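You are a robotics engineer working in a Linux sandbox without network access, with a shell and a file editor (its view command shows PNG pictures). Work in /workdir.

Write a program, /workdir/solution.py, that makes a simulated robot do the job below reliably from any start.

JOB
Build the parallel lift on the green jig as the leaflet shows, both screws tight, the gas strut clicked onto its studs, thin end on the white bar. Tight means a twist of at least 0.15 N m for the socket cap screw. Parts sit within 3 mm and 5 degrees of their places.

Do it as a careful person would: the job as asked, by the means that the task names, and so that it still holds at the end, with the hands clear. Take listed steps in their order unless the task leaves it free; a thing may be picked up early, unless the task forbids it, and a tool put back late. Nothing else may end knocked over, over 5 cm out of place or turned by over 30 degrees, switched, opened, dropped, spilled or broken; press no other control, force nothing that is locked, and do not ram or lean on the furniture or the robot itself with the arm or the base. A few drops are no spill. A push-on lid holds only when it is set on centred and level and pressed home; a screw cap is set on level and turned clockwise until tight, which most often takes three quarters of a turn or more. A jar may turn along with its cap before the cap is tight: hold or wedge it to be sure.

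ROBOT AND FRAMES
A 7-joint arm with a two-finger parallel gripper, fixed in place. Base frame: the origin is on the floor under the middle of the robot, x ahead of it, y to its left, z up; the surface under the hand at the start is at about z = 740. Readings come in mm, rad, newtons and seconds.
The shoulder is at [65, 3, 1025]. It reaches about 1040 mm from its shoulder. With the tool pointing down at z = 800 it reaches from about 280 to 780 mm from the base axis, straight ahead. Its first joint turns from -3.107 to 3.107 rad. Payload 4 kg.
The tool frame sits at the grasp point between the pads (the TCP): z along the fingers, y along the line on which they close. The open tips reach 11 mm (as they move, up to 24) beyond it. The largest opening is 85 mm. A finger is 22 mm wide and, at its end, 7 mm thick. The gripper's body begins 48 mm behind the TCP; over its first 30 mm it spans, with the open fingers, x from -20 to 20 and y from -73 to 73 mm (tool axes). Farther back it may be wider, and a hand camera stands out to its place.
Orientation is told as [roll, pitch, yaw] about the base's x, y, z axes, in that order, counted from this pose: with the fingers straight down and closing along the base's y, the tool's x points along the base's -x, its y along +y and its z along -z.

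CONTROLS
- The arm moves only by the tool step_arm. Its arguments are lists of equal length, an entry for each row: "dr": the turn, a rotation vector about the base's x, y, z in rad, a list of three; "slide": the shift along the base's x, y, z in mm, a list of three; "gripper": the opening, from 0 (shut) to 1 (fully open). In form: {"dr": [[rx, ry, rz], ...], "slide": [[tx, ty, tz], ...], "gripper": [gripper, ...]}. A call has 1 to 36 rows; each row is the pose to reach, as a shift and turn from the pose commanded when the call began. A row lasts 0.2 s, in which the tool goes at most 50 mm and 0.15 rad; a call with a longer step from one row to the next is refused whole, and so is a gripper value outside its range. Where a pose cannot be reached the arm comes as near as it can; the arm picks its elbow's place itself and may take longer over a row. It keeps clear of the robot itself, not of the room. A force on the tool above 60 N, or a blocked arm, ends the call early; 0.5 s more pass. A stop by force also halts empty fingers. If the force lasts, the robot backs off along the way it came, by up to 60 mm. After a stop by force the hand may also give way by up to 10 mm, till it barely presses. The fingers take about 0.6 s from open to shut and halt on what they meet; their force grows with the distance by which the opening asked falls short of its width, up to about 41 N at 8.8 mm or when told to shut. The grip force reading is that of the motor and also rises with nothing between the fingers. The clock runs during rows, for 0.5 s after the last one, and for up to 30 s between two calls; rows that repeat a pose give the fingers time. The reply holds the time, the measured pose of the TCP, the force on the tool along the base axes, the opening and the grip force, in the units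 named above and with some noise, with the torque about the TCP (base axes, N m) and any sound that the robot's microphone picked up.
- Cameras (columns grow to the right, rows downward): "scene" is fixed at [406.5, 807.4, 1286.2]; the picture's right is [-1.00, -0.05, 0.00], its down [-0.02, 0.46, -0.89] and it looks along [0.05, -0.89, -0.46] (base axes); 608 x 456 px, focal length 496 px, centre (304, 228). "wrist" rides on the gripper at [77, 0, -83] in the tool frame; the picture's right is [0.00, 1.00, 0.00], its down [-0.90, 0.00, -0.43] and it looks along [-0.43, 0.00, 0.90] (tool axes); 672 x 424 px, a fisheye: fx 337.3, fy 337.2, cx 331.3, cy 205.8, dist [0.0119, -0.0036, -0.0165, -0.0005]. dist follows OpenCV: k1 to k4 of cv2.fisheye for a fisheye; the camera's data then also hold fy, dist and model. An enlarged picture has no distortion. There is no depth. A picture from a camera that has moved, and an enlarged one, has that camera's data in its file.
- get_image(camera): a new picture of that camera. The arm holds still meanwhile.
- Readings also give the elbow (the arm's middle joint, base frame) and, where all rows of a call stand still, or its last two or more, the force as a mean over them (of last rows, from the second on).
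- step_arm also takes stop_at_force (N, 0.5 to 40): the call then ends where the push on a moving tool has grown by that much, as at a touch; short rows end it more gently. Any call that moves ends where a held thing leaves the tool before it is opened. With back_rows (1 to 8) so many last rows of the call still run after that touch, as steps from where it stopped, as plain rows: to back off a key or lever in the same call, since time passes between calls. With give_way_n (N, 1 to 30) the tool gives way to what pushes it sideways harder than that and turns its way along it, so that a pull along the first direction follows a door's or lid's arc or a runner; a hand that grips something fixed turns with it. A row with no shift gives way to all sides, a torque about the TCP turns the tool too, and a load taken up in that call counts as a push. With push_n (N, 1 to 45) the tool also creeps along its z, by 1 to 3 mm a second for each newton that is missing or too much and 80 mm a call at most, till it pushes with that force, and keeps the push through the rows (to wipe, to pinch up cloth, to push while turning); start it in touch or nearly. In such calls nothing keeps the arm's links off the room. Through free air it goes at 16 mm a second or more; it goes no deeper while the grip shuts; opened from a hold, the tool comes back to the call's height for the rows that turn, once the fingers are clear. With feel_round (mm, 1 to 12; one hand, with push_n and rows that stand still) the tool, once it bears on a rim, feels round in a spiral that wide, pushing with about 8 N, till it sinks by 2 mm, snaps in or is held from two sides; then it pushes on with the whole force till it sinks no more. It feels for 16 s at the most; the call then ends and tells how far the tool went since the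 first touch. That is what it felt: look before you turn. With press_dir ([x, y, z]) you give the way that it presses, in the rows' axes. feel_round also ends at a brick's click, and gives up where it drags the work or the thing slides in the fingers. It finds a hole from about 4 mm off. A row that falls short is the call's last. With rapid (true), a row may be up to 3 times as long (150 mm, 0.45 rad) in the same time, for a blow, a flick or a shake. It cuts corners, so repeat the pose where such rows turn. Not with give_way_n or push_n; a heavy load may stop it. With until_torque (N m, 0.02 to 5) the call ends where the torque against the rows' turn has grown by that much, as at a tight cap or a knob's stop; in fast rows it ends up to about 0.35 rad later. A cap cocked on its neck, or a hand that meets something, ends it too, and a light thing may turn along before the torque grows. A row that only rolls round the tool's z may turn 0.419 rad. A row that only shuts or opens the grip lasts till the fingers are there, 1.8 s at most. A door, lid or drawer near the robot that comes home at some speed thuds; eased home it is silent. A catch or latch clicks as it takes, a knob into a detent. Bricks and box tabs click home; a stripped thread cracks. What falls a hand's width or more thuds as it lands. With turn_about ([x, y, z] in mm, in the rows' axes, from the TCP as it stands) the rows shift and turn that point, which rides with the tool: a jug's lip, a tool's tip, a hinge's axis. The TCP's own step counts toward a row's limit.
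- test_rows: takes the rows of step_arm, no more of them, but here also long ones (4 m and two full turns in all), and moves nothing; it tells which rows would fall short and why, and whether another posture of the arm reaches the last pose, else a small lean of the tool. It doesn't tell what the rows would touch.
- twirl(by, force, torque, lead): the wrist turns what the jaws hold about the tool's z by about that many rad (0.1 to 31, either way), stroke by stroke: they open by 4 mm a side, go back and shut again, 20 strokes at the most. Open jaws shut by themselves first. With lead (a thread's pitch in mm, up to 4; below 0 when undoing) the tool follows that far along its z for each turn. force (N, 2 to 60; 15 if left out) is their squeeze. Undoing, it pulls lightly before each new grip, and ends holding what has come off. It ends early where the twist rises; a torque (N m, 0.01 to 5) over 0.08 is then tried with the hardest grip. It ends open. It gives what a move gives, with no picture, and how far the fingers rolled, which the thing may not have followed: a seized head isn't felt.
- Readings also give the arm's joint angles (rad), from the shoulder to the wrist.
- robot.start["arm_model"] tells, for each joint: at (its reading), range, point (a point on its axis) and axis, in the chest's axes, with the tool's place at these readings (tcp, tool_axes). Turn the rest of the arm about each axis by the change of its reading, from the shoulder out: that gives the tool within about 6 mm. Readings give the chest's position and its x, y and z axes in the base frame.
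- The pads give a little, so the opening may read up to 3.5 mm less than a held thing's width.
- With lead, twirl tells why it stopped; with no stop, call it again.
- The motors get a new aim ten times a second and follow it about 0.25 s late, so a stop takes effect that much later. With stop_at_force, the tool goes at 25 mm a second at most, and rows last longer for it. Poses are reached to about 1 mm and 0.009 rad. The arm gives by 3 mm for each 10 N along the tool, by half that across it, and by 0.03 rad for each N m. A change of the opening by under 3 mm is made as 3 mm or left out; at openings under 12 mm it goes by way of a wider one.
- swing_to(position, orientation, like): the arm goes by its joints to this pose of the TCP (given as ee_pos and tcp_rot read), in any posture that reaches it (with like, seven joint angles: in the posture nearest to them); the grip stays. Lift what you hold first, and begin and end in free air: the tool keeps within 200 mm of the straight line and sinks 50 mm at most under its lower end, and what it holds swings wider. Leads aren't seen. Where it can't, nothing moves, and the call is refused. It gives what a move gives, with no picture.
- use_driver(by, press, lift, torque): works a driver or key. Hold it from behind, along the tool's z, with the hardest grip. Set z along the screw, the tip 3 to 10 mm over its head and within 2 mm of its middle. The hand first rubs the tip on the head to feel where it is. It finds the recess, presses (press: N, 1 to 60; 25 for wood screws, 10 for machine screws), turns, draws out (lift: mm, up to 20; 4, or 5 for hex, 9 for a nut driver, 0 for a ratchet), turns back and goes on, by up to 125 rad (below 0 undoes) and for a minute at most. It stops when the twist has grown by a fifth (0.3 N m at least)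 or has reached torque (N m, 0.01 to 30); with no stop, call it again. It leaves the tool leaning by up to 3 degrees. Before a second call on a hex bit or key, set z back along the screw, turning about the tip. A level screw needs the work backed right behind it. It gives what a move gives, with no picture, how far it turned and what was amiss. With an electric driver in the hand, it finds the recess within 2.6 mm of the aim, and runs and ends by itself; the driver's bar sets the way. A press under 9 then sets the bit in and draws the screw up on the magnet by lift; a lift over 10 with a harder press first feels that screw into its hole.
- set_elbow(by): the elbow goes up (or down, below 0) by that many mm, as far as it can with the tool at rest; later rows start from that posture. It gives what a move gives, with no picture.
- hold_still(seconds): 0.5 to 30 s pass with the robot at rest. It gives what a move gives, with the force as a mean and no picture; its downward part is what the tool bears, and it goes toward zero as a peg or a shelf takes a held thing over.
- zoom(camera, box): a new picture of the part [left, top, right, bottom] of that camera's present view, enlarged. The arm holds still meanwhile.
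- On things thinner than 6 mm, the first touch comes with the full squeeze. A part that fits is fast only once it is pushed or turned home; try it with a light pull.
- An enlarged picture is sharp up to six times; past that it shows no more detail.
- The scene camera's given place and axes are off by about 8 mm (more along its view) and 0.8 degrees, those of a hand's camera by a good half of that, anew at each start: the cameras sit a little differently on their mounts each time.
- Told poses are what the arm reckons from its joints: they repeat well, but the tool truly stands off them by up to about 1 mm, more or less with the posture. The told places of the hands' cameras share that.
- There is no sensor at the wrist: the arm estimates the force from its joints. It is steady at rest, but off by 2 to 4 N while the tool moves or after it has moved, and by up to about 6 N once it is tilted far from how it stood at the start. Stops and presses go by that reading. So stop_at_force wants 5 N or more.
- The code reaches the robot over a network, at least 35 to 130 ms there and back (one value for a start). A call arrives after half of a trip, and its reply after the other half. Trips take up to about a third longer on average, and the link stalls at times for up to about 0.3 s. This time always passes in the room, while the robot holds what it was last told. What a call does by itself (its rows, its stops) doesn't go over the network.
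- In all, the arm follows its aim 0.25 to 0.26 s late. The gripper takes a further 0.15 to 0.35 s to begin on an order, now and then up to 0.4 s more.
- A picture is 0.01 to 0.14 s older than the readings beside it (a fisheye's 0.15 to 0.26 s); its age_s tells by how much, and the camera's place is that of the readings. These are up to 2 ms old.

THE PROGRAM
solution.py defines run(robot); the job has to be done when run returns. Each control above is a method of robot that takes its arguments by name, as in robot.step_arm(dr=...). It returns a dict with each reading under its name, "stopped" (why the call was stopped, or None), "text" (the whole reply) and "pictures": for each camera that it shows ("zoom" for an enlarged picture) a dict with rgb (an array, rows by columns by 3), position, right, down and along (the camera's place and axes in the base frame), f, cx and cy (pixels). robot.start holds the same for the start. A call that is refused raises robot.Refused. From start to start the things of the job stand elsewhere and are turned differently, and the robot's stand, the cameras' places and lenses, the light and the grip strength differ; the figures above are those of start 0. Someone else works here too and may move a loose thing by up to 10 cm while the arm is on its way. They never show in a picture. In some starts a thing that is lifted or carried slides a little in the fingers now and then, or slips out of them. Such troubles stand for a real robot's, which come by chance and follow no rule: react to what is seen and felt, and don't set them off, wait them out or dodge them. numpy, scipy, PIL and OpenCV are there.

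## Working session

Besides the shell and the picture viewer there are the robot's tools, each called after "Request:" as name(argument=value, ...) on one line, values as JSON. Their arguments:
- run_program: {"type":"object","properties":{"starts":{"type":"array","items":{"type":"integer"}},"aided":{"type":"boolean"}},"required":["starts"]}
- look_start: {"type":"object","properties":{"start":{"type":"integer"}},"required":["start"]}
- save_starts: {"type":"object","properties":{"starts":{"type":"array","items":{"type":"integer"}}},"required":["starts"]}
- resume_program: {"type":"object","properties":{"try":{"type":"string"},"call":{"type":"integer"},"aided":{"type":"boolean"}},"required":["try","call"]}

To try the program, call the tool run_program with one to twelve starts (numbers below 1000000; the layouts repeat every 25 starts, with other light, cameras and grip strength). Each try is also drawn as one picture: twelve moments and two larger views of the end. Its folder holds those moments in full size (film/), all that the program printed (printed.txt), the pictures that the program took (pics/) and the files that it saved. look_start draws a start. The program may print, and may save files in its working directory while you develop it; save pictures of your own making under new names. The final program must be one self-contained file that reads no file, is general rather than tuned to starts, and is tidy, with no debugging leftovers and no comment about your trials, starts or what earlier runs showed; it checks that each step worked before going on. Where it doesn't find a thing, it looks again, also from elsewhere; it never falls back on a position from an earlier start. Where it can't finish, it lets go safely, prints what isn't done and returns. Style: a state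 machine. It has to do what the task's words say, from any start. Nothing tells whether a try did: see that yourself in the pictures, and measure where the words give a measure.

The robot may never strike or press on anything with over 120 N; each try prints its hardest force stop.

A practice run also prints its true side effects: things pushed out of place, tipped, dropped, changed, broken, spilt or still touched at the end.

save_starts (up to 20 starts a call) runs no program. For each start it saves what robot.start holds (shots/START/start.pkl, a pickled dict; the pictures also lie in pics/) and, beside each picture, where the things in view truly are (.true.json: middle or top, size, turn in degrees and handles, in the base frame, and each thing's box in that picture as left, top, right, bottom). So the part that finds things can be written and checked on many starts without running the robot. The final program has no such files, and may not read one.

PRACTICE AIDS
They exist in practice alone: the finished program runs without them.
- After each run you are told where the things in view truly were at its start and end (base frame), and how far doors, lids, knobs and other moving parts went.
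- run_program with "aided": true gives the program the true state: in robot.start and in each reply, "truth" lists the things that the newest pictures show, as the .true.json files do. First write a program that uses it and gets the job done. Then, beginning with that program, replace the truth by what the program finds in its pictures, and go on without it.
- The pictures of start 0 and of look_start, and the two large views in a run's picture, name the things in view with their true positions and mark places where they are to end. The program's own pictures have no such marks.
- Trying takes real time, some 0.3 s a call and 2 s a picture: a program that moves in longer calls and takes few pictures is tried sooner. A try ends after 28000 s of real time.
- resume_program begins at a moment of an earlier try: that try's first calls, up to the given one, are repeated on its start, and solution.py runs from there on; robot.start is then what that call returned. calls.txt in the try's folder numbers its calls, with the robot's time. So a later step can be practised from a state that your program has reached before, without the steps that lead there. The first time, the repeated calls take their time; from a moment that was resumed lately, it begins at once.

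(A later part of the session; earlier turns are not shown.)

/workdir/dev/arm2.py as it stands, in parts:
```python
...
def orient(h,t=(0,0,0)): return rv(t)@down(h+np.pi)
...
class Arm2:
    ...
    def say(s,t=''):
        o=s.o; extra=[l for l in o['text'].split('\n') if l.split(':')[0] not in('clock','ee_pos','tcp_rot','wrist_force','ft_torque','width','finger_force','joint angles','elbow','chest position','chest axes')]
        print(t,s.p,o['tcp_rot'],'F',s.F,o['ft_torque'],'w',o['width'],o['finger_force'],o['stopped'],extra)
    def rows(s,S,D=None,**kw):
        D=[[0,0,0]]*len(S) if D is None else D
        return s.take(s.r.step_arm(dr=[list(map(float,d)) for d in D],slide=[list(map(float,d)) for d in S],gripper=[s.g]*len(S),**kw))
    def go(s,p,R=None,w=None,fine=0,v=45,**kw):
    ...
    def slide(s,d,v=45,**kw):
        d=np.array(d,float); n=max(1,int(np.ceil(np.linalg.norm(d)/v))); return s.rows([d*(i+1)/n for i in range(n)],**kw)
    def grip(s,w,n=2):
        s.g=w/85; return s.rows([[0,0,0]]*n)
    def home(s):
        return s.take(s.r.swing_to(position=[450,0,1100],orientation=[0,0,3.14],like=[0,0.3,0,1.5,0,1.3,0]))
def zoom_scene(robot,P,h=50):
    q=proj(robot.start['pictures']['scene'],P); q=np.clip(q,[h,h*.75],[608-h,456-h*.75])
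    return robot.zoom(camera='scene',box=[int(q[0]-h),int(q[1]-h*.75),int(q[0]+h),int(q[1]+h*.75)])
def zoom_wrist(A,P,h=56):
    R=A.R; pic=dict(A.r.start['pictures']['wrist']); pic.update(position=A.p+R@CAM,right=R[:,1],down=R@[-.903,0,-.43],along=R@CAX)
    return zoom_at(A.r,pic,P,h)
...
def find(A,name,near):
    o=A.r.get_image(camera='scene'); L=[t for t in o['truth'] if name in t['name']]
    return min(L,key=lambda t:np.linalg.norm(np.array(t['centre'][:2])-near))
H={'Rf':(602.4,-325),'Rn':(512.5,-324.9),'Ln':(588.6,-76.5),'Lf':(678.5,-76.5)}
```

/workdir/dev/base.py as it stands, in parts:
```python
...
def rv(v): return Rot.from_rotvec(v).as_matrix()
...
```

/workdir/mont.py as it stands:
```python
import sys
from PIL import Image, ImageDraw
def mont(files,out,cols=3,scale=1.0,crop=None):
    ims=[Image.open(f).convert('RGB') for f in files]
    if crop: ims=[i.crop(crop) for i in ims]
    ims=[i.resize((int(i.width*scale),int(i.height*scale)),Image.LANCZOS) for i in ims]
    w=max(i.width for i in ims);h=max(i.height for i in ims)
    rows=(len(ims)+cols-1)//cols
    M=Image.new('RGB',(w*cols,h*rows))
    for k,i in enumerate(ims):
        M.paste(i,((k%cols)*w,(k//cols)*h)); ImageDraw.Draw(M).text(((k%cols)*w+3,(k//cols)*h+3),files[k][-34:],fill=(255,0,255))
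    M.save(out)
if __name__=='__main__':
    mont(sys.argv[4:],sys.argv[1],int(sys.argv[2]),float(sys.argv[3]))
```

Request:
run_program(starts=[0], aided=true)

```text
start 0: the program ran to its end; ended at 133 s after 49 calls; force stops 0; side effects: none; picture: runs/008_start0/film.png
truly, at the start (base frame, mm): ground pivot dowel middle [428.0, 203.0, 769.0], turned -86.0 degrees; flanged bush middle [686.0, -3.0, 753.0], turned -159.0 degrees; ground pivot dowel middle [432.0, 153.0, 769.0], turned -86.0 degrees; flanged bush middle [401.0, 275.0, 753.0], turned 113.0 degrees; ground pivot dowel middle [435.0, 103.0, 769.0], turned -86.0 degrees; flanged bush middle [378.0, -45.0, 753.0], turned -4.0 degrees; ground pivot dowel middle [439.0, 53.0, 769.0], turned -86.0 degrees; flanged bush middle [419.0, -20.0, 753.0], turned 174.0 degrees; plain lift bar middle [418.0, -200.0, 750.0], turned -90.0 degrees; studded lift bar middle [696.0, 156.0, 760.0], turned 54.0 degrees; lift side plate middle [572.0, -500.0, 760.0], turned -14.0 degrees; lift side plate middle [642.0, -518.0, 760.0], turned -14.0 degrees; socket cap screw middle [380.0, -375.0, 745.0], turned 148.0 degrees; socket cap screw middle [436.0, -399.0, 745.0], turned -163.0 degrees; short gas strut middle [612.0, -373.0, 749.0], turned 0.0 degrees; pin and bush board middle [461.0, 130.0, 747.0], turned -86.0 degrees
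truly, at the end (base frame, mm): ground pivot dowel middle [603.0, -324.0, 773.0], turned -80.0 degrees; flanged bush middle [686.0, -3.0, 753.0], turned -159.0 degrees; ground pivot dowel middle [680.0, -76.0, 778.0], turned -80.0 degrees; flanged bush middle [401.0, 275.0, 753.0], turned 113.0 degrees; ground pivot dowel middle [512.0, -325.0, 773.0], turned -85.0 degrees; flanged bush middle [378.0, -45.0, 753.0], turned -4.0 degrees; ground pivot dowel middle [590.0, -76.0, 777.0], turned -79.0 degrees; flanged bush middle [419.0, -20.0, 753.0], turned 174.0 degrees; plain lift bar middle [418.0, -200.0, 750.0], turned -90.0 degrees; studded lift bar middle [696.0, 156.0, 760.0], turned 54.0 degrees; lift side plate middle [572.0, -500.0, 760.0], turned -14.0 degrees; lift side plate middle [642.0, -518.0, 760.0], turned -14.0 degrees; socket cap screw middle [380.0, -375.0, 745.0], turned 148.0 degrees; socket cap screw middle [436.0, -399.0, 745.0], turned -163.0 degrees; short gas strut middle [612.0, -373.0, 749.0], turned 0.0 degrees; side plate rest middle [607.0, -509.0, 748.0], turned -104.0 degrees
hover [588.4 -75.7 813.2] F [-2.8 -1.7 -0.5] [0.2, -0.31, -0.09] w 10.1 40.5  
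Ln push 15 [589.4 -75.4 803.3] F [-4.2 -1.   8.9] [0.37, -0.13, -0.01] w 9.6 40.7  ['the tool went since the first touch: [0.8, 0.1, -4.2]']
Ln push 30 [592.5 -75.6 799. ] F [-9.3 -0.3 29.4] [0.35, -0.22, -0.01] w 9.6 40.2  
Ln push 44 [593.7 -75.6 784.6] F [-10.    0.8  44. ] [0.3, 0.12, -0.04] w 9.6 41.1  
open [593.7 -75.6 784.6] F [-2.4 -0.9  2.9] [0.27, -0.23, -0.01] w 25.7 0.1  
[590.0, -76.0, 777.0] 6 [752.0, 803.0]
hover [ 513.3 -324.3  813.4] F [-3.3 -1.7 -0.7] [0.2, -0.28, -0.02] w 10.1 40.7  
Rn push 15 [ 512.1 -324.7  798.8] F [-0.4 -1.4  7.9] [0.25, -0.47, -0.1] w 9.6 40.7  ['the tool went since the first touch: [-0.4, -0.2, -8.2]']
Rn push 30 [ 511.9 -325.3  784.5] F [-5.3  1.7 29.6] [0.28, -0.09, -0.04] w 9.6 41.2  
Rn push 44 [ 511.9 -325.2  784.5] F [-9.5  4.6 43.2] [0.34, 0.07, -0.05] w 9.6 41.0  
open [ 511.9 -325.2  784.4] F [-2.  -1.   0.8] [0.21, -0.26, -0.01] w 25.7 0.0  
[512.0, -325.0, 773.0] 0 [748.0, 798.0]
hover [678.5 -76.1 812.9] F [-3.6 -0.4  0.6] [0.07, -0.43, -0.08] w 10.1 40.6  
Lf push 15 [679.1 -75.6 804.5] F [-4.6 -0.9 13.8] [0.31, 0.04, -0.02] w 10.1 40.4  
Lf push 30 [682.6 -75.6 796.9] F [-6.8  0.1 29.3] [0.16, -0.09, -0.01] w 10.1 41.6  
Lf push 44 [683.1 -75.7 784.4] F [-11.    0.2  43.4] [0.33, 0.54, -0.02] w 9.6 40.7  
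open [683.  -75.7 784.3] F [-0.6 -1.1  0.8] [0.19, 0.11, -0.06] w 25.7 0.1  
[680.0, -76.0, 778.0] 7 [753.0, 804.0]
hover [ 602.7 -322.2  812.4] F [-1.3 -2.3 -0.5] [0.41, -0.03, -0.11] w 10.1 41.1  
Rf push 15 [ 603.  -324.3  803.7] F [-1.7 -3.  -0.9] [0.4, -0.16, -0.09] w 10.1 40.9 STOP ['the tool went since the first touch: [0.0, -2.0, -6.0]', 'stopped in row 15: it sank and bears again, or is held from two sides; the commanded pose is now the measured one']
Rf push 30 [ 606.6 -324.6  787.4] F [-7.3  4.4 27.8] [0.26, 0.12, -0.1] w 9.6 41.0  
Rf push 44 [ 607.1 -324.5  784.3] F [-12.9   6.3  42.9] [0.62, 0.22, 0.02] w 9.6 40.8  
open [ 607.1 -324.5  784.3] F [-2.5 -1.6  1.6] [0.21, -0.22, 0.02] w 25.7 0.0  
[603.0, -324.0, 773.0] 3 [748.0, 799.0]
```

```bash
cd /workdir; head -14 runs/008_start0/printed.txt | cut -c1-330
```

```text
hover [588.4 -75.7 813.2] F [-2.8 -1.7 -0.5] [0.2, -0.31, -0.09] w 10.1 40.5  
Ln push 15 [589.4 -75.4 803.3] F [-4.2 -1.   8.9] [0.37, -0.13, -0.01] w 9.6 40.7  ['the tool went since the first touch: [0.8, 0.1, -4.2]']
Ln push 30 [592.5 -75.6 799. ] F [-9.3 -0.3 29.4] [0.35, -0.22, -0.01] w 9.6 40.2  
Ln push 44 [593.7 -75.6 784.6] F [-10.    0.8  44. ] [0.3, 0.12, -0.04] w 9.6 41.1  
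open [593.7 -75.6 784.6] F [-2.4 -0.9  2.9] [0.27, -0.23, -0.01] w 25.7 0.1  
[590.0, -76.0, 777.0] 6 [752.0, 803.0]
hover [ 513.3 -324.3  813.4] F [-3.3 -1.7 -0.7] [0.2, -0.28, -0.02] w 10.1 40.7  
Rn push 15 [ 512.1 -324.7  798.8] F [-0.4 -1.4  7.9] [0.25, -0.47, -0.1] w 9.6 40.7  ['the tool went since the first touch: [-0.4, -0.2, -8.2]']
Rn push 30 [ 511.9 -325.3  784.5] F [-5.3  1.7 29.6] [0.28, -0.09, -0.04] w 9.6 41.2  
Rn push 44 [ 511.9 -325.2  784.5] F [-9.5  4.6 43.2] [0.34, 0.07, -0.05] w 9.6 41.0  
open [ 511.9 -325.2  784.4] F [-2.  -1.   0.8] [0.21, -0.26, -0.01] w 25.7 0.0  
[512.0, -325.0, 773.0] 0 [748.0, 798.0]
hover [678.5 -76.1 812.9] F [-3.6 -0.4  0.6] [0.07, -0.43, -0.08] w 10.1 40.6  
Lf push 15 [679.1 -75.6 804.5] F [-4.6 -0.9 13.8] [0.31, 0.04, -0.02] w 10.1 40.4  
```

```bash
cd /workdir; cat >> dev/arm2.py <<'E'
JP=np.array([[60,0,896.4],[60,-5.4,1024.8],[60,-11.75,1235.2],[60,-5.4,1445.6],[60,1,1654],[60,1.15,1759.9],[60,1.35,1927.3],[60,1.35,2069.4]])
JA=np.array([[0,0,1],[0,1,0],[0,0,-1],[0,1,0],[0,0,-1],[0,1,0],[0,0,-1.]])
def compliance(q):
    R=np.eye(3);t=np.zeros(3);P=[];X=[]
    for i in range(7):
        P.append(R@JP[i]+t);X.append(R@JA[i]);Ri=rv(JA[i]*q[i]);t=R@(JP[i]-Ri@JP[i])+t;R=R@Ri
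    J=np.cross(X,R@JP[7]+t-np.array(P)).T; z=R[:,2]
    return J@np.diag([.5e-6]*4+[2e-6]*3)@J.T+.15*np.eye(3)+.15*np.outer(z,z)
def press(A,xy,zmin,fmax,step=2.5,verbose=True):
    F0=A.F[2]; C=compliance(A.o['joint angles']); cmd=A.p.copy(); log=[]
    for i in range(40):
        f=max(0,(A.p[2]-cmd[2])/C[2,2])
        new=np.r_[np.array(xy)-C[:2,2]*(f+(2 if f>3 else 0)),cmd[2]-step]
        A.rows([new-cmd]); cmd=new
        log.append('%.1f:%.0f/%.0f(%.1f,%.1f|%.0f,%.0f)'%(A.p[2],A.F[2]-F0,(A.p[2]-cmd[2])/C[2,2],*(A.p[:2]-xy),*A.F[:2])+('*' if 'sound' in A.o['text'] or 'click' in A.o['text'] else ''))
        if A.F[2]-F0>fmax or A.p[2]<zmin: break
    print(' '.join(log[-9:]))
    A.rows([np.r_[xy,A.p[2]]-cmd])
def radial(p): return np.arctan2(p[1],p[0]-60)
def tt(A,name,t):
    t=find(A,name,t); print(name,t['centre'],t['yaw'],t['tilt'],t['foot_top_z']); return t
E
cat dev/base.py dev/arm2.py > solution.py; cat >> solution.py <<'E'
def run(robot):
    A=Arm2(robot); A.home(); E=np.array([.8,-.5])
    D=[(439,53),(435,103),(432,153),(428,203)]
    for k,(d,h) in enumerate(zip(D,('Ln','Rn','Lf','Rf'))):
        R=orient(0); d=d+E
        A.go([*d,900],R,w=30); 
        A.go([*d,794],R); A.grip(0); A.go([*d,900],R)
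        t=np.array(H[h]); R=orient(radial(t)+(np.pi/2 if k<2 else 0))
        A.go([*t,900],R); A.go([*t,813],R); press(A,t,797,18)
        A.grip(25);A.slide([0,0,70]); tt(A,'dowel',t)
    for name,near,a,b in(('plain',(418,-200),'Ln','Rn'),('studded',(696,156),'Lf','Rf')):
        t=find(A,name,near); c=t['centre'][:2]; A.go([*c,900],w=50); t=find(A,name,near); c=t['centre'][:2]+E
        y=np.radians(t['yaw']); R=orient(y)
        A.go([*c,900],R,w=50); A.go([*c,767],R); A.grip(0); A.go([*c,900],R)
        d=np.array(H[b])-H[a]; R=orient(np.arctan2(d[1],d[0])); c=(np.array(H[a])+H[b])/2
        A.go([*c,900],R); A.go([*c,835],R)
        A.slide([0,0,-55],v=4,stop_at_force=8)
        A.grip(45); A.slide([0,0,100]); tt(A,name,c)
    for k,(d,h) in enumerate(zip([(686,-3),(401,275),(378,-45),(419,-20)],('Ln','Rn','Lf','Rf'))):
        R=orient(0); d=np.array(find(A,'bush',d)['centre'][:2])+E
        A.go([*d,900],R,w=40); 
        A.go([*d,781],R); A.grip(0); A.say('grip'); A.go([*d,900],R)
        if k==0: zoom_wrist(A,A.p+[0,0,-25],80)
        t=np.array(H[h]); R=orient(radial(t)+(np.pi/2 if k<2 else 0))
        A.go([*t,900],R); A.go([*t,843],R)
        if k==0: zoom_wrist(A,[*t,800],80)
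        press(A,t,800,18,step=3)
        A.grip(35);A.slide([0,0,70]); tt(A,'bush',t)
    A.go([600,-200,950],orient(0),w=85); robot.get_image(camera='wrist')
E
```

```text
(no output)
```

Request:
run_program(starts=[0], aided=true)

```text
start 0: the program ran to its end; ended at 240 s after 215 calls; force stops 0; side effects: none; picture: runs/009_start0/film.png
truly, at the start (base frame, mm): ground pivot dowel middle [428.0, 203.0, 769.0], turned -86.0 degrees; flanged bush middle [686.0, -3.0, 753.0], turned -159.0 degrees; ground pivot dowel middle [432.0, 153.0, 769.0], turned -86.0 degrees; flanged bush middle [401.0, 275.0, 753.0], turned 113.0 degrees; ground pivot dowel middle [435.0, 103.0, 769.0], turned -86.0 degrees; flanged bush middle [378.0, -45.0, 753.0], turned -4.0 degrees; ground pivot dowel middle [439.0, 53.0, 769.0], turned -86.0 degrees; flanged bush middle [419.0, -20.0, 753.0], turned 174.0 degrees; plain lift bar middle [418.0, -200.0, 750.0], turned -90.0 degrees; studded lift bar middle [696.0, 156.0, 760.0], turned 54.0 degrees; lift side plate middle [572.0, -500.0, 760.0], turned -14.0 degrees; lift side plate middle [642.0, -518.0, 760.0], turned -14.0 degrees; socket cap screw middle [380.0, -375.0, 745.0], turned 148.0 degrees; socket cap screw middle [436.0, -399.0, 745.0], turned -163.0 degrees; short gas strut middle [612.0, -373.0, 749.0], turned 0.0 degrees; pin and bush board middle [461.0, 130.0, 747.0], turned -86.0 degrees
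truly, at the end (base frame, mm): ground pivot dowel middle [602.0, -325.0, 773.0], turned -117.0 degrees; flanged bush middle [589.0, -77.0, 782.0], turned -77.0 degrees; ground pivot dowel middle [678.0, -76.0, 779.0], turned -93.0 degrees; flanged bush middle [512.0, -325.0, 784.0], turned 167.0 degrees; ground pivot dowel middle [512.0, -325.0, 773.0], turned -31.0 degrees; flanged bush middle [678.0, -76.0, 786.0], turned -14.0 degrees; ground pivot dowel middle [585.0, 23.0, 745.0], turned -1.0 degrees; flanged bush middle [602.0, -325.0, 780.0], turned 140.0 degrees; plain lift bar middle [550.0, -201.0, 770.0], turned -107.0 degrees; studded lift bar middle [640.0, -200.0, 780.0], turned -107.0 degrees; lift side plate middle [572.0, -500.0, 760.0], turned -14.0 degrees; lift side plate middle [642.0, -518.0, 760.0], turned -14.0 degrees; socket cap screw middle [380.0, -375.0, 745.0], turned 148.0 degrees; socket cap screw middle [436.0, -399.0, 745.0], turned -163.0 degrees; short gas strut middle [612.0, -373.0, 749.0], turned 0.0 degrees; lift leaflet middle [886.0, -278.0, 873.0], turned -102.0 degrees
5,0.2|-3,-2)
dowel [585.0, 23.0, 745.0] -1.0 90 [739.0, 751.0]
808.3:5/6(0.4,0.5|-5,1) 806.2:6/6(0.2,0.8|-5,-0) 805.3:8/10(0.1,0.8|-5,-1) 804.0:11/12(0.1,0.8|-5,0) 804.0:14/17(0.1,0.8|-6,1) 801.1:14/16(0.1,0.9|-5,0) 799.6:16/19(-0.1,0.8|-6,2) 797.8:16/20(-0.2,0.9|-6,1) 797.8:20/25(-0.1,0.9|-7,2)
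dowel [512.0, -325.0, 773.0] -31.0 0 [748.0, 798.0]
808.6:1/1(0.5,0.3|-2,-2) 808.1:3/5(0.9,0.5|-1,-3) 807.5:5/8(0.8,0.6|-2,-3) 807.5:9/13(0.8,0.6|-3,-3) 807.4:11/18(0.6,0.6|-3,-2) 805.0:11/18(0.9,0.6|-3,-1) 804.1:14/21(0.8,0.3|-4,-0) 804.1:16/25(0.7,0.3|-3,-0) 803.9:20/30(0.8,0.3|-5,-0)
dowel [678.0, -76.0, 779.0] -93.0 0 [754.0, 804.0]
807.3:5/8(0.6,-0.1|0,-2) 805.8:8/10(0.6,0.2|0,-2) 803.8:9/11(0.5,0.2|-0,-1) 803.8:12/16(0.5,0.2|-1,-0) 803.3:14/19(0.5,0.1|-2,-1) 801.3:15/20(0.3,0.3|-0,-1) 800.1:16/23(0.5,0.1|-1,-1) 798.1:16/24(0.4,-0.1|-2,-2) 798.1:20/28(0.5,-0.1|-3,-1)
dowel [602.0, -324.0, 773.0] -117.0 0 [748.0, 798.0]
plain [550.0, -201.0, 770.0] -107.0 0 [760.0, 780.0]
studded [641.0, -201.0, 780.0] -107.0 0 [760.0, 799.0]
grip [687.2  -3.2 781. ] F [-2.1 -0.2 -1.6] [0.07, -0.19, -0.13] w 22.8 40.8  
822.4:0/1(1.2,-0.4|-1,-1) 818.8:1/-0(0.8,-0.4|-1,-1) 816.6:2/1(1.0,-0.2|-2,-1) 816.3:6/7(1.0,-0.2|-3,-1) 814.6:7/10(1.1,-0.3|-2,-1) 813.2:9/13(1.1,-0.3|-2,-1) 812.2:13/18(1.0,-0.3|-3,-1) 810.1:16/19(0.9,-0.2|-3,-1) 809.6:20/25(0.9,-0.1|-4,-1)
bush [588.0, -77.0, 782.0] -77.0 1 [769.0, 795.0]
grip [402.1 274.2 780.9] F [-2.1 -3.2  0.9] [0.47, -0.23, -0.06] w 22.8 40.5  
823.1:4/3(0.5,0.4|-2,-3) 821.4:5/6(0.4,0.4|-1,-3) 818.2:4/6(0.3,0.4|-0,-4) 818.1:9/12(0.3,0.3|-2,-3) 814.9:8/11(0.3,0.0|-2,-4) 814.7:11/17(0.3,0.0|-2,-4) 813.5:15/21(0.3,0.2|-2,-4) 811.9:18/23(0.4,0.2|-4,-3) 809.5:20/25(0.4,0.3|-4,-2)
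bush [512.0, -325.0, 784.0] 167.0 1 [771.0, 797.0]
grip [379.7 -45.8 781.3] F [-0.7 -0.9 -0.2] [0.1, 0.07, -0.11] w 22.8 40.9  
825.7:2/-0(0.5,0.1|-2,-2) 823.2:2/1(0.6,0.1|-1,-2) 820.1:2/0(0.6,0.1|-2,-1) 820.0:6/6(0.7,0.1|-3,-1) 818.0:9/8(0.9,0.1|-2,-2) 817.5:12/12(1.0,0.2|-2,-1) 816.1:13/15(1.3,-0.1|-2,-2) 815.5:17/20(1.3,0.0|-3,-2) 814.2:19/23(1.4,0.1|-4,-1)
bush [678.0, -76.0, 786.0] -14.0 1 [774.0, 799.0]
grip [419.8 -20.9 780.5] F [-1.4 -1.8 -0.6] [0.16, -0.1, -0.06] w 22.8 40.9  
816.0:2/-1(0.2,0.3|-2,-1) 816.0:6/5(0.1,0.3|-4,0) 814.1:7/7(0.2,0.3|-2,-0) 814.0:12/12(0.2,0.2|-4,1) 811.7:11/14(0.3,0.2|-2,-1) 811.7:14/19(0.3,0.2|-3,-0) 809.5:14/21(0.6,0.0|-4,1) 808.7:18/25(0.6,0.1|-3,2) 806.9:18/27(0.4,-0.1|-4,-1)
bush [602.0, -325.0, 780.0] 140.0 2 [767.0, 793.0]
```

```bash
cd /workdir; head -11 runs/009_start0/printed.txt | cut -c1-330; tail -2 runs/009_start0/calls.txt
```

```text
810.8:1/0(0.5,-0.3|-0,-2) 810.3:3/4(0.7,-0.2|-1,-1) 810.3:7/10(0.6,-0.1|-1,-1) 810.3:12/15(0.6,-0.1|-3,-1) 810.3:15/20(0.6,0.0|-2,-1) 810.0:19/25(0.5,0.2|-3,-2)
dowel [585.0, 23.0, 745.0] -1.0 90 [739.0, 751.0]
808.3:5/6(0.4,0.5|-5,1) 806.2:6/6(0.2,0.8|-5,-0) 805.3:8/10(0.1,0.8|-5,-1) 804.0:11/12(0.1,0.8|-5,0) 804.0:14/17(0.1,0.8|-6,1) 801.1:14/16(0.1,0.9|-5,0) 799.6:16/19(-0.1,0.8|-6,2) 797.8:16/20(-0.2,0.9|-6,1) 797.8:20/25(-0.1,0.9|-7,2)
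dowel [512.0, -325.0, 773.0] -31.0 0 [748.0, 798.0]
808.6:1/1(0.5,0.3|-2,-2) 808.1:3/5(0.9,0.5|-1,-3) 807.5:5/8(0.8,0.6|-2,-3) 807.5:9/13(0.8,0.6|-3,-3) 807.4:11/18(0.6,0.6|-3,-2) 805.0:11/18(0.9,0.6|-3,-1) 804.1:14/21(0.8,0.3|-4,-0) 804.1:16/25(0.7,0.3|-3,-0) 803.9:20/30(0.8,0.3|-5,-0)
dowel [678.0, -76.0, 779.0] -93.0 0 [754.0, 804.0]
807.3:5/8(0.6,-0.1|0,-2) 805.8:8/10(0.6,0.2|0,-2) 803.8:9/11(0.5,0.2|-0,-1) 803.8:12/16(0.5,0.2|-1,-0) 803.3:14/19(0.5,0.1|-2,-1) 801.3:15/20(0.3,0.3|-0,-1) 800.1:16/23(0.5,0.1|-1,-1) 798.1:16/24(0.4,-0.1|-2,-2) 798.1:20/28(0.5,-0.1|-3,-1)
dowel [602.0, -324.0, 773.0] -117.0 0 [748.0, 798.0]
plain [550.0, -201.0, 770.0] -107.0 0 [760.0, 780.0]
studded [641.0, -201.0, 780.0] -107.0 0 [760.0, 799.0]
grip [687.2  -3.2 781. ] F [-2.1 -0.2 -1.6] [0.07, -0.19, -0.13] w 22.8 40.8  
214 240.3 s step_arm
215 240.4 s get_image
```

```bash
cd /workdir
cat dev/base.py dev/arm2.py > solution.py; cat >> solution.py <<'E'
def run(robot):
    A=Arm2(robot) if 'width' in robot.start else None
    E=np.array([.8,-.5])
    t=np.array(H['Lf']); R=orient(radial(t)+np.pi/2)
    A.go([*t,900],R,w=0); A.go([*t,832],R); press(A,t,800,45,step=3); A.slide([0,0,40]); tt(A,'dowel',t)
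    for h in ('Lf','Ln','Rn','Rf'):
        t=np.array(H[h]); R=orient(radial(t)+np.pi/2)
        A.go([*t,860],R,w=13); A.go([*t,826],R); press(A,t,800,48,step=4); A.slide([0,0,50]); tt(A,'bush',t)
    for near,a,b in(((572,-500),'Rn','Rf'),((642,-518),'Ln','Lf')):
        t=find(A,'plate',near); c=t['centre'][:2]; A.go([*c,900],w=60); t=find(A,'side plate',near); c=t['centre'][:2]+E+[.8,-.5]
        y=np.radians(t['yaw']-90); R=orient(y)
        A.go([*c,900],R,w=60); A.go([*c,777],R); A.grip(0);A.say('grip'); A.go([*c,900],R); robot.get_image(camera='wrist')
        d=np.array(H[b])-H[a]; R=orient(np.arctan2(d[1],d[0])); c=(np.array(H[a])+H[b])/2
        A.go([*c,900],R); A.go([*c,823],R); robot.get_image(camera='wrist')
        press(A,c,800,22)
        A.grip(55); A.slide([0,0,60]); tt(A,'side plate',c)
        A.go([*c,850],w=0);A.go([*c,826]); press(A,c,800,45,step=4); A.slide([0,0,60]); tt(A,'side plate',c)
E
```

```text
(no output)
```

Request:
resume_program(try="009_start0", call=214, aided=true)

```text
start 0: the program ran to its end; ended at 398 s after 176 calls; force stops 0; side effects: none; picture: runs/010_start0/film.png
truly, at the start (base frame, mm): ground pivot dowel middle [428.0, 203.0, 769.0], turned -86.0 degrees; flanged bush middle [686.0, -3.0, 753.0], turned -159.0 degrees; ground pivot dowel middle [432.0, 153.0, 769.0], turned -86.0 degrees; flanged bush middle [401.0, 275.0, 753.0], turned 113.0 degrees; ground pivot dowel middle [435.0, 103.0, 769.0], turned -86.0 degrees; flanged bush middle [378.0, -45.0, 753.0], turned -4.0 degrees; ground pivot dowel middle [439.0, 53.0, 769.0], turned -86.0 degrees; flanged bush middle [419.0, -20.0, 753.0], turned 174.0 degrees; plain lift bar middle [418.0, -200.0, 750.0], turned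 -90.0 degrees; studded lift bar middle [696.0, 156.0, 760.0], turned 54.0 degrees; lift side plate middle [572.0, -500.0, 760.0], turned -14.0 degrees; lift side plate middle [642.0, -518.0, 760.0], turned -14.0 degrees; socket cap screw middle [380.0, -375.0, 745.0], turned 148.0 degrees; socket cap screw middle [436.0, -399.0, 745.0], turned -163.0 degrees; short gas strut middle [612.0, -373.0, 749.0], turned 0.0 degrees; pin and bush board middle [461.0, 130.0, 747.0], turned -86.0 degrees
truly, at the end (base frame, mm): ground pivot dowel middle [602.0, -325.0, 773.0], turned -117.0 degrees; flanged bush middle [589.0, -77.0, 773.0], turned -77.0 degrees; ground pivot dowel middle [678.0, -76.0, 774.0], turned -93.0 degrees; ground pivot dowel middle [512.0, -325.0, 773.0], turned -31.0 degrees; flanged bush middle [678.0, -76.0, 773.0], turned -14.0 degrees; ground pivot dowel middle [585.0, 23.0, 745.0], turned -1.0 degrees; plain lift bar middle [550.0, -201.0, 770.0], turned -107.0 degrees; studded lift bar middle [640.0, -200.0, 780.0], turned -107.0 degrees; lift side plate middle [557.0, -325.0, 790.0], turned 90.0 degrees; lift side plate middle [642.0, -518.0, 760.0], turned -14.0 degrees; socket cap screw middle [380.0, -375.0, 745.0], turned 148.0 degrees; socket cap screw middle [436.0, -399.0, 745.0], turned -163.0 degrees; short gas strut middle [612.0, -373.0, 749.0], turned 0.0 degrees; pin and bush board middle [460.0, 129.0, 747.0], turned -86.0 degrees; lift leaflet middle [886.0, -278.0, 873.0], turned -102.0 degrees
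, 799.0]
821.2:20/29(0.3,0.1|-2,-1) 820.7:26/36(0.3,0.0|-4,-0) 818.2:28/39(0.1,0.1|-4,-1) 816.1:29/42(0.0,0.0|-4,-0) 814.1:32/46(0.0,0.1|-3,-1) 810.0:33/46(0.4,0.1|-5,-1) 810.0:38/53(0.4,0.1|-7,-1) 810.0:43/61(0.4,0.1|-8,-2) 810.0:49/68(0.4,0.1|-9,-1)
bush [678.0, -76.0, 773.0] -14.0 0 [761.0, 786.0]
818.9:15/20(0.0,0.7|-4,0) 817.9:20/26(0.0,0.8|-3,0) 813.5:18/25(-0.2,1.0|-3,-2) 809.8:21/26(-0.2,0.8|-5,-0) 809.8:27/34(0.0,0.8|-6,0) 809.8:34/43(0.0,0.7|-7,0) 809.7:40/51(0.0,0.7|-8,1) 809.7:47/59(0.0,0.7|-9,1) 809.7:53/68(-0.1,0.8|-9,0)
bush [589.0, -77.0, 773.0] -77.0 0 [761.0, 786.0]
820.6:17/20(-0.5,0.0|-5,-0) 820.5:20/28(-0.2,0.1|-5,0) 815.7:22/27(-0.1,0.2|-6,-0) 811.7:21/27(-0.4,0.2|-5,-1) 810.0:25/32(-0.4,0.1|-5,-0) 810.0:31/40(-0.4,0.1|-5,-0) 809.9:37/48(-0.4,0.1|-5,0) 809.9:44/56(-0.3,0.1|-7,1) 809.9:49/64(-0.3,0.0|-6,0)
bush [512.0, -325.0, 773.0] 167.0 0 [761.0, 786.0]
816.0:16/24(0.0,0.9|-3,1) 812.6:17/25(-0.2,0.9|-3,2) 810.1:19/28(0.0,1.1|-3,2) 810.1:24/35(0.0,1.1|-5,2) 810.0:30/43(0.0,1.1|-5,3) 810.0:34/50(0.0,1.1|-5,2) 810.0:40/57(0.1,1.0|-6,3) 810.0:45/65(0.0,1.1|-7,2) 810.0:50/72(0.0,1.1|-7,3)
bush [602.0, -325.0, 773.0] 140.0 0 [761.0, 786.0]
grip [ 573.5 -500.7  777.6] F [-1.5 -1.8  1.7] [0.41, -0.17, 0.03] w 42.0 40.6  
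812.7:2/-1(0.5,0.4|-2,-2) 810.4:1/-1(0.3,0.4|-2,-2) 808.4:2/0(0.3,0.4|-2,-3) 807.6:5/4(0.6,0.2|-3,-2) 807.6:9/9(0.5,0.2|-1,-3) 807.6:13/14(0.5,0.2|-3,-2) 807.6:16/19(0.5,0.2|-2,-1) 807.6:21/24(0.5,0.2|-3,-2) 807.4:24/29(0.4,0.2|-4,-1)
side plate [557.0, -325.0, 790.0] 90.0 0 [786.0, 794.0]
818.1:1/2(0.6,0.6|-1,-2) 818.0:7/10(0.8,0.3|-1,-1) 818.0:13/18(0.8,0.4|-2,-1) 818.0:19/26(0.8,0.4|-3,-0) 818.0:25/34(0.8,0.4|-4,-0) 818.0:30/42(0.6,0.4|-4,1) 818.0:36/50(0.6,0.6|-4,1) 818.0:42/58(0.6,0.6|-6,2) 818.0:48/66(0.5,0.6|-5,2)
side plate [557.0, -325.0, 790.0] 90.0 0 [786.0, 794.0]
grip [ 616.  -462.6  879. ] F [-2.4 -1.2 -0.8] [0.18, -0.27, -0.03] w 0.0 30.4  
815.7:0/0(0.9,0.3|-1,-1) 813.2:2/0(0.5,0.1|-1,-1) 810.9:2/1(0.6,0.3|-0,-2) 810.1:5/4(0.7,0.3|-1,-1) 810.1:9/10(0.7,0.3|-1,-0) 810.1:14/15(0.7,0.3|-2,0) 810.1:16/20(0.6,0.3|-2,0) 810.1:21/25(0.6,0.3|-3,0) 810.1:23/31(0.5,0.3|-2,-1)
side plate [557.0, -325.0, 790.0] 90.0 0 [786.0, 794.0]
810.0:3/2(0.8,0.3|-2,-1) 810.0:8/10(0.8,0.3|-3,-0) 810.0:14/19(0.7,0.3|-4,0) 810.0:20/27(0.6,0.3|-4,-0) 810.0:26/35(0.6,0.3|-4,-0) 810.0:32/44(0.6,0.3|-6,0) 810.0:38/52(0.5,0.3|-6,0) 810.0:44/60(0.4,0.3|-6,-0) 810.0:50/69(0.4,0.3|-7,0)
side plate [557.0, -325.0, 790.0] 90.0 0 [786.0, 794.0]
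```

```bash
cd /workdir; head -10 runs/010*/printed.txt | cut -c1-330; tail -2 runs/010*/calls.txt
```

```text
828.3:21/32(0.2,0.0|-4,-3) 828.0:24/37(0.9,-0.3|-3,-3) 825.4:26/37(0.7,-0.5|-3,-2) 824.6:29/41(0.4,-0.5|-4,-2) 823.2:29/44(0.6,-0.6|-4,-1) 823.1:34/50(0.4,-0.4|-5,-1) 823.1:38/56(0.4,-0.4|-5,-2) 823.1:42/61(0.4,-0.3|-6,-1) 823.1:46/67(0.4,-0.3|-6,-1)
dowel [678.0, -76.0, 774.0] -93.0 1 [749.0, 799.0]
821.2:20/29(0.3,0.1|-2,-1) 820.7:26/36(0.3,0.0|-4,-0) 818.2:28/39(0.1,0.1|-4,-1) 816.1:29/42(0.0,0.0|-4,-0) 814.1:32/46(0.0,0.1|-3,-1) 810.0:33/46(0.4,0.1|-5,-1) 810.0:38/53(0.4,0.1|-7,-1) 810.0:43/61(0.4,0.1|-8,-2) 810.0:49/68(0.4,0.1|-9,-1)
bush [678.0, -76.0, 773.0] -14.0 0 [761.0, 786.0]
818.9:15/20(0.0,0.7|-4,0) 817.9:20/26(0.0,0.8|-3,0) 813.5:18/25(-0.2,1.0|-3,-2) 809.8:21/26(-0.2,0.8|-5,-0) 809.8:27/34(0.0,0.8|-6,0) 809.8:34/43(0.0,0.7|-7,0) 809.7:40/51(0.0,0.7|-8,1) 809.7:47/59(0.0,0.7|-9,1) 809.7:53/68(-0.1,0.8|-9,0)
bush [589.0, -77.0, 773.0] -77.0 0 [761.0, 786.0]
820.6:17/20(-0.5,0.0|-5,-0) 820.5:20/28(-0.2,0.1|-5,0) 815.7:22/27(-0.1,0.2|-6,-0) 811.7:21/27(-0.4,0.2|-5,-1) 810.0:25/32(-0.4,0.1|-5,-0) 810.0:31/40(-0.4,0.1|-5,-0) 809.9:37/48(-0.4,0.1|-5,0) 809.9:44/56(-0.3,0.1|-7,1) 809.9:49/64(-0.3,0.0|-6,0)
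bush [512.0, -325.0, 773.0] 167.0 0 [761.0, 786.0]
816.0:16/24(0.0,0.9|-3,1) 812.6:17/25(-0.2,0.9|-3,2) 810.1:19/28(0.0,1.1|-3,2) 810.1:24/35(0.0,1.1|-5,2) 810.0:30/43(0.0,1.1|-5,3) 810.0:34/50(0.0,1.1|-5,2) 810.0:40/57(0.1,1.0|-6,3) 810.0:45/65(0.0,1.1|-7,2) 810.0:50/72(0.0,1.1|-7,3)
bush [602.0, -325.0, 773.0] 140.0 0 [761.0, 786.0]
389 398.2 s step_arm
390 398.2 s get_image
```

```bash
cd /workdir
cat dev/base.py dev/arm2.py > solution.py; cat >> solution.py <<'E'
def run(robot):
    A=Arm2(robot)
    u=np.array([.73,-.68]); hd=np.array([443.9,-406.5])+[-.5,.5]
    R=orient(np.arctan2(u[1],u[0]))
    A.go([600,-250,920],orient(0),w=28); A.go([*hd,920],R); A.go([*hd,765.5],R); A.grip(0); A.say('grip'); A.go([*hd,900]); zoom_wrist(A,A.p+[0,0,-20],70)
    s=np.array([640,150.]); h=radial(s); R=orient(h+np.pi/2)
    A.go([*s,900],R); A.go([*s,765.7],R); A.grip(28); A.slide([0,0,100]); tt(A,'screw',s); zoom_wrist(A,[*s,745],60)
    h=h-np.pi/2; d=np.array([np.cos(h),np.sin(h),0]); y=np.cross([0,0,1],d); al=np.radians(48)
    R=orient(h,-y*al); corner=np.r_[s,740.8]-2*d; p=corner-R@[-11,0,24.2]
    A.go(p+[0,0,100],R); zoom_wrist(A,[*s,745],70); A.go(p+[0,0,10]); A.go(p); A.grip(0); A.say('grip'); zoom_wrist(A,[*s,745],70)
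    head=A.R.T@(np.r_[s,746.2]-A.p); ax=A.R.T@(d*np.cos(.157)+[0,0,-np.sin(.157)]); print(head,ax)
    A.slide([0,0,120]); zoom_wrist(A,A.p+A.R@head,70)
    t=np.array([557.45,-324.9]); h=radial(t)+np.pi/2; d=np.array([np.cos(h),np.sin(h),0]); y=np.cross([0,0,1],d)
    R=orient(h,y*np.arctan2(ax[0],ax[2])); print(R@ax); tip=head+24*ax
    A.go([600,-200,920],R); A.go(np.r_[t,830]-R@tip); A.go(np.r_[t,798]-R@tip); zoom_wrist(A,[*t,800],70); zoom_scene(robot,[*t,805])
    p=np.r_[t,785]-R@tip; print(p); press(A,p[:2],p[2],6,step=2); zoom_scene(robot,[*t,805])
    A.grip(28); A.slide([0,0,60]); tt(A,'screw',t)
    A.go([*t,880],orient(radial(t)));zoom_wrist(A,[*t,800],70)
E
```

```text
(no output)
```

Request:
resume_program(try="010_start0", call=389, aided=true)

```text
start 0: the program crashed; ended at 406 s after 5 calls; force stops 0; side effects: lft screw1 is still touched; picture: runs/011_start0/film.png
truly, at the start (base frame, mm): ground pivot dowel middle [428.0, 203.0, 769.0], turned -86.0 degrees; flanged bush middle [686.0, -3.0, 753.0], turned -159.0 degrees; ground pivot dowel middle [432.0, 153.0, 769.0], turned -86.0 degrees; flanged bush middle [401.0, 275.0, 753.0], turned 113.0 degrees; ground pivot dowel middle [435.0, 103.0, 769.0], turned -86.0 degrees; flanged bush middle [378.0, -45.0, 753.0], turned -4.0 degrees; ground pivot dowel middle [439.0, 53.0, 769.0], turned -86.0 degrees; flanged bush middle [419.0, -20.0, 753.0], turned 174.0 degrees; plain lift bar middle [418.0, -200.0, 750.0], turned -90.0 degrees; studded lift bar middle [696.0, 156.0, 760.0], turned 54.0 degrees; lift side plate middle [572.0, -500.0, 760.0], turned -14.0 degrees; lift side plate middle [642.0, -518.0, 760.0], turned -14.0 degrees; socket cap screw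 middle [380.0, -375.0, 745.0], turned 148.0 degrees; socket cap screw middle [436.0, -399.0, 745.0], turned -163.0 degrees; short gas strut middle [612.0, -373.0, 749.0], turned 0.0 degrees; pin and bush board middle [461.0, 130.0, 747.0], turned -86.0 degrees
truly, at the end (base frame, mm): ground pivot dowel middle [602.0, -325.0, 773.0], turned -117.0 degrees; flanged bush middle [589.0, -77.0, 773.0], turned -77.0 degrees; ground pivot dowel middle [678.0, -76.0, 774.0], turned -93.0 degrees; ground pivot dowel middle [512.0, -325.0, 773.0], turned -31.0 degrees; flanged bush middle [678.0, -76.0, 773.0], turned -14.0 degrees; ground pivot dowel middle [585.0, 23.0, 745.0], turned -1.0 degrees; plain lift bar middle [550.0, -201.0, 770.0], turned -107.0 degrees; studded lift bar middle [640.0, -200.0, 780.0], turned -107.0 degrees; lift side plate middle [557.0, -325.0, 790.0], turned 90.0 degrees; lift side plate middle [642.0, -518.0, 760.0], turned -14.0 degrees; socket cap screw middle [380.0, -375.0, 745.0], turned 148.0 degrees; socket cap screw middle [436.0, -399.0, 880.0], turned -163.0 degrees; short gas strut middle [612.0, -373.0, 749.0], turned 0.0 degrees; t-handle hex key middle [429.0, -601.0, 795.0], turned -99.0 degrees; screw and key board middle [437.0, -552.0, 751.0], turned -99.0 degrees; side plate rest middle [608.0, -509.0, 748.0], turned -104.0 degrees
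grip [ 443.9 -405.4  765.3] F [-2.1 -2.   0.5] [0.35, -0.12, -0.01] w 12.7 40.6  
Traceback (most recent call last):
  File "solution.py", line 130, in run
    A.go([600,-250,920],orient(0),w=28); A.go([*hd,920],R); A.go([*hd,765.5],R); A.grip(0); A.say('grip'); A.go([*hd,900]); zoom_wrist(A,A.p+[0,0,-20],70)
                                                                                                                            ~~~~~~~~~~^^^^^^^^^^^^^^^^^^^^
  File "solution.py", line 95, in zoom_wrist
    R=A.R; pic=dict(A.r.start['pictures']['wrist']); pic.update(position=A.p+R@CAM,right=R[:,1],down=R@[-.903,0,-.43],along=R@CAX)
                    ~~~~~~~~~~~~~~~~~~~~~^^^^^^^^^
KeyError: 'wrist'
```

```bash
cd /workdir; tail -3 runs/011*/calls.txt; cd runs/011*/pics;  Z=($(ls *zoom.png | tail -9)); python3 ../../../mont.py /tmp/a.png 3 0.7 ${Z[@]}
```

```text
392 403.4 s step_arm
393 404.8 s step_arm
394 406.4 s step_armbash: cd: runs/011*/pics: No such file or directory
ls: cannot access '*zoom.png': No such file or directory
python3.13: can't open file '/workdir/../../../mont.py': [Errno 2] No such file or directory
```

View /tmp/a.png

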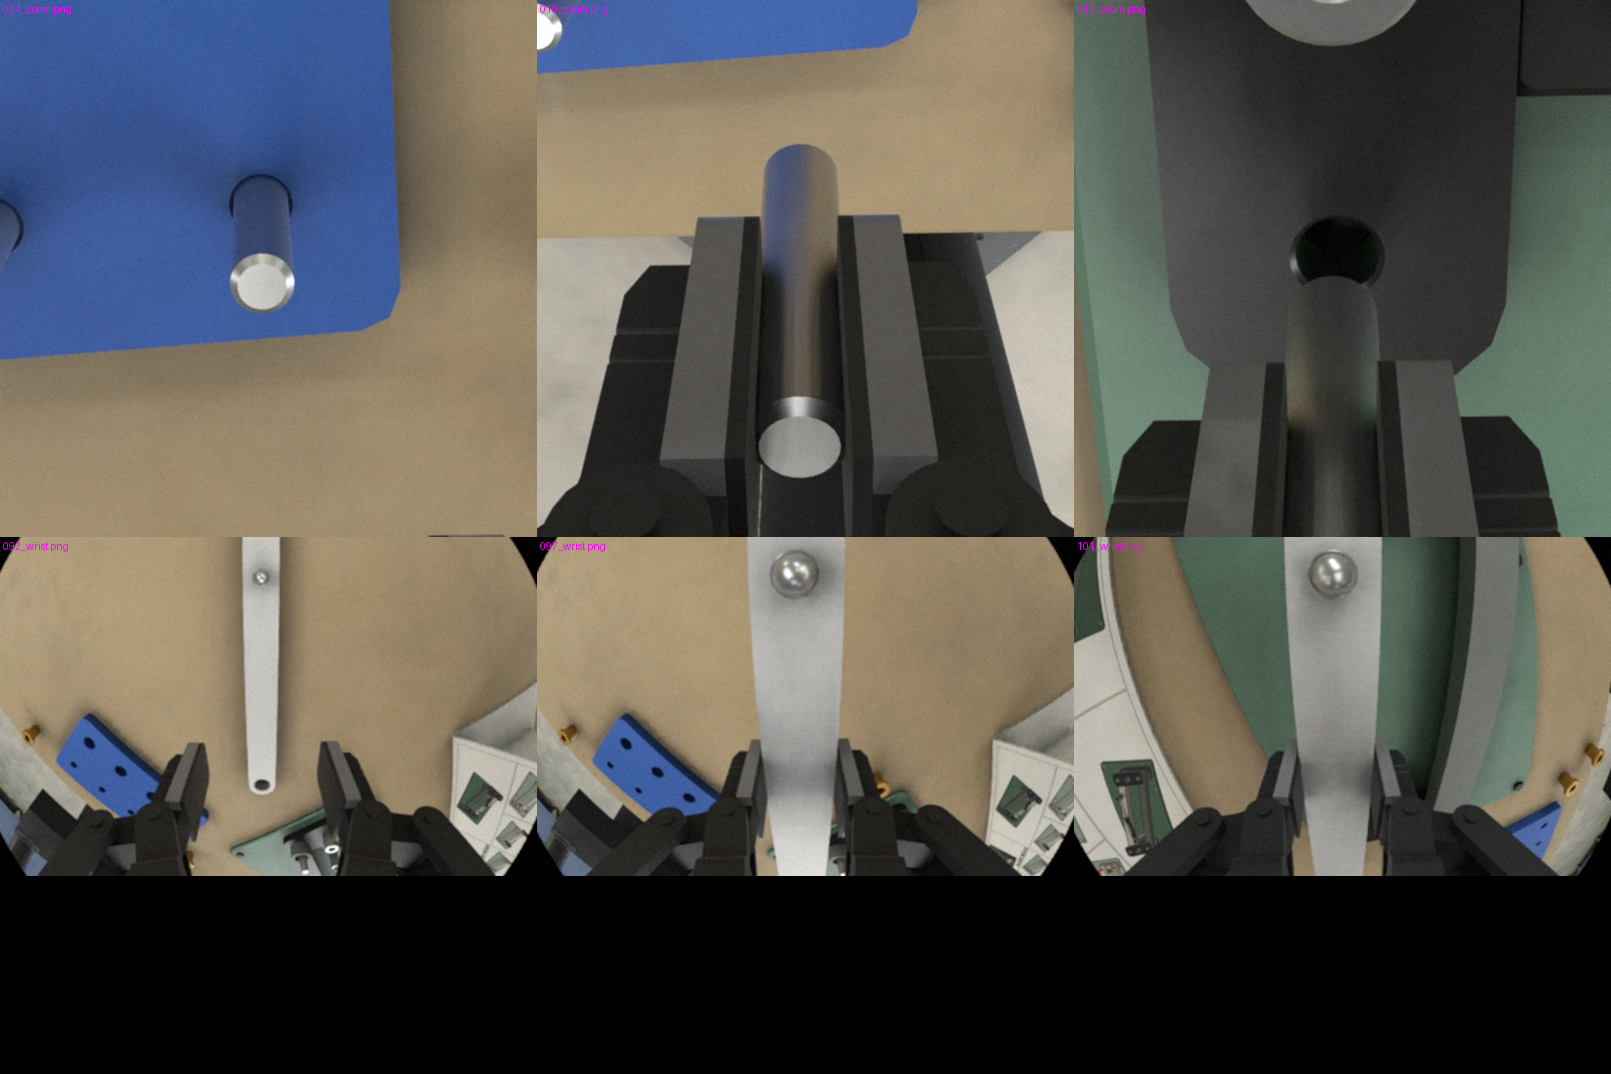

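```bash
cd /workdir; rm /tmp/a.png; python3 - <<'E'
for f in('dev/arm2.py','solution.py'):
    s=open(f).read()
    s=s.replace("dict(A.r.start['pictures']['wrist'])","dict(f=337.3,cx=331.3,cy=205.8,dist=[0.0119,-0.0036,-0.0165,-0.0005])")
    s=s.replace("robot.start['pictures']['scene'],P","{'position': [406.5, 807.4, 1286.2], 'right': [-0.9985, -0.054, 0.0], 'down': [-0.0248, 0.4587, -0.8883], 'along': [0.048, -0.887, -0.4593], 'f': 495.8, 'cx': 304.0, 'cy': 228.0},P")
    open(f,'w').write(s)
E
```

```text
(no output)
```

Request:
resume_program(try="010_start0", call=389, aided=true)

```text
start 0: the program ran to its end; ended at 450 s after 39 calls; force stops 0; side effects: none; picture: runs/012_start0/film.png
truly, at the start (base frame, mm): ground pivot dowel middle [428.0, 203.0, 769.0], turned -86.0 degrees; flanged bush middle [686.0, -3.0, 753.0], turned -159.0 degrees; ground pivot dowel middle [432.0, 153.0, 769.0], turned -86.0 degrees; flanged bush middle [401.0, 275.0, 753.0], turned 113.0 degrees; ground pivot dowel middle [435.0, 103.0, 769.0], turned -86.0 degrees; flanged bush middle [378.0, -45.0, 753.0], turned -4.0 degrees; ground pivot dowel middle [439.0, 53.0, 769.0], turned -86.0 degrees; flanged bush middle [419.0, -20.0, 753.0], turned 174.0 degrees; plain lift bar middle [418.0, -200.0, 750.0], turned -90.0 degrees; studded lift bar middle [696.0, 156.0, 760.0], turned 54.0 degrees; lift side plate middle [572.0, -500.0, 760.0], turned -14.0 degrees; lift side plate middle [642.0, -518.0, 760.0], turned -14.0 degrees; socket cap screw middle [380.0, -375.0, 745.0], turned 148.0 degrees; socket cap screw middle [436.0, -399.0, 745.0], turned -163.0 degrees; short gas strut middle [612.0, -373.0, 749.0], turned 0.0 degrees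; pin and bush board middle [461.0, 130.0, 747.0], turned -86.0 degrees
truly, at the end (base frame, mm): ground pivot dowel middle [602.0, -325.0, 773.0], turned -117.0 degrees; flanged bush middle [589.0, -77.0, 773.0], turned -77.0 degrees; ground pivot dowel middle [678.0, -76.0, 774.0], turned -93.0 degrees; ground pivot dowel middle [512.0, -325.0, 773.0], turned -31.0 degrees; flanged bush middle [678.0, -76.0, 773.0], turned -14.0 degrees; ground pivot dowel middle [585.0, 23.0, 745.0], turned -1.0 degrees; flanged bush middle [602.0, -325.0, 773.0], turned 140.0 degrees; plain lift bar middle [550.0, -201.0, 770.0], turned -107.0 degrees; studded lift bar middle [640.0, -200.0, 780.0], turned -107.0 degrees; lift side plate middle [557.0, -325.0, 790.0], turned 90.0 degrees; lift side plate middle [642.0, -518.0, 760.0], turned -14.0 degrees; socket cap screw middle [380.0, -375.0, 745.0], turned 148.0 degrees; socket cap screw middle [557.0, -324.0, 795.0], turned 73.0 degrees; short gas strut middle [612.0, -373.0, 749.0], turned 0.0 degrees; side plate rest middle [608.0, -509.0, 748.0], turned -104.0 degrees; screw and key board middle [437.0, -552.0, 751.0], turned -99.0 degrees
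grip [ 443.9 -405.4  765.3] F [-2.1 -2.   0.5] [0.35, -0.12, -0.01] w 12.7 40.6  
screw [642.0, 140.0, 745.0] -16.0 81 [735.0, 756.0]
grip [636.6 162.2 765.4] F [ 0.3 -2.4 -1.3] [0.27, 0.19, -0.09] w 12.7 41.0  
[-5.8  -0.17 22.26] [0.54 0.   0.84]
[ 0. -0. -1.]
[ 566.83 -310.74  824.51]
834.7:-0/-1(-0.4,-0.1|-1,-1) 833.7:-2/1(-0.5,-0.7|-1,-0) 831.1:-1/0(-0.4,0.3|-1,-1) 828.8:-0/-0(-0.6,0.1|-1,-0) 827.7:-0/1(-0.4,0.0|-1,-0) 825.6:-0/1(-0.4,0.0|0,-1) 823.3:-0/1(-0.6,-0.1|0,-1)
screw [557.0, -324.0, 795.0] 73.0 0 [781.0, 809.0]
```

```bash
cd /workdir; tail -3 runs/012*/calls.txt; cd runs/012*/pics;  Z=($(ls *zoom.png | tail -9)); python3 ../../../mont.py /tmp/a.png 3 0.6 ${Z[@]}
```

```text
426 446.1 s get_image
427 450.1 s step_arm
428 450.2 s zoom
```

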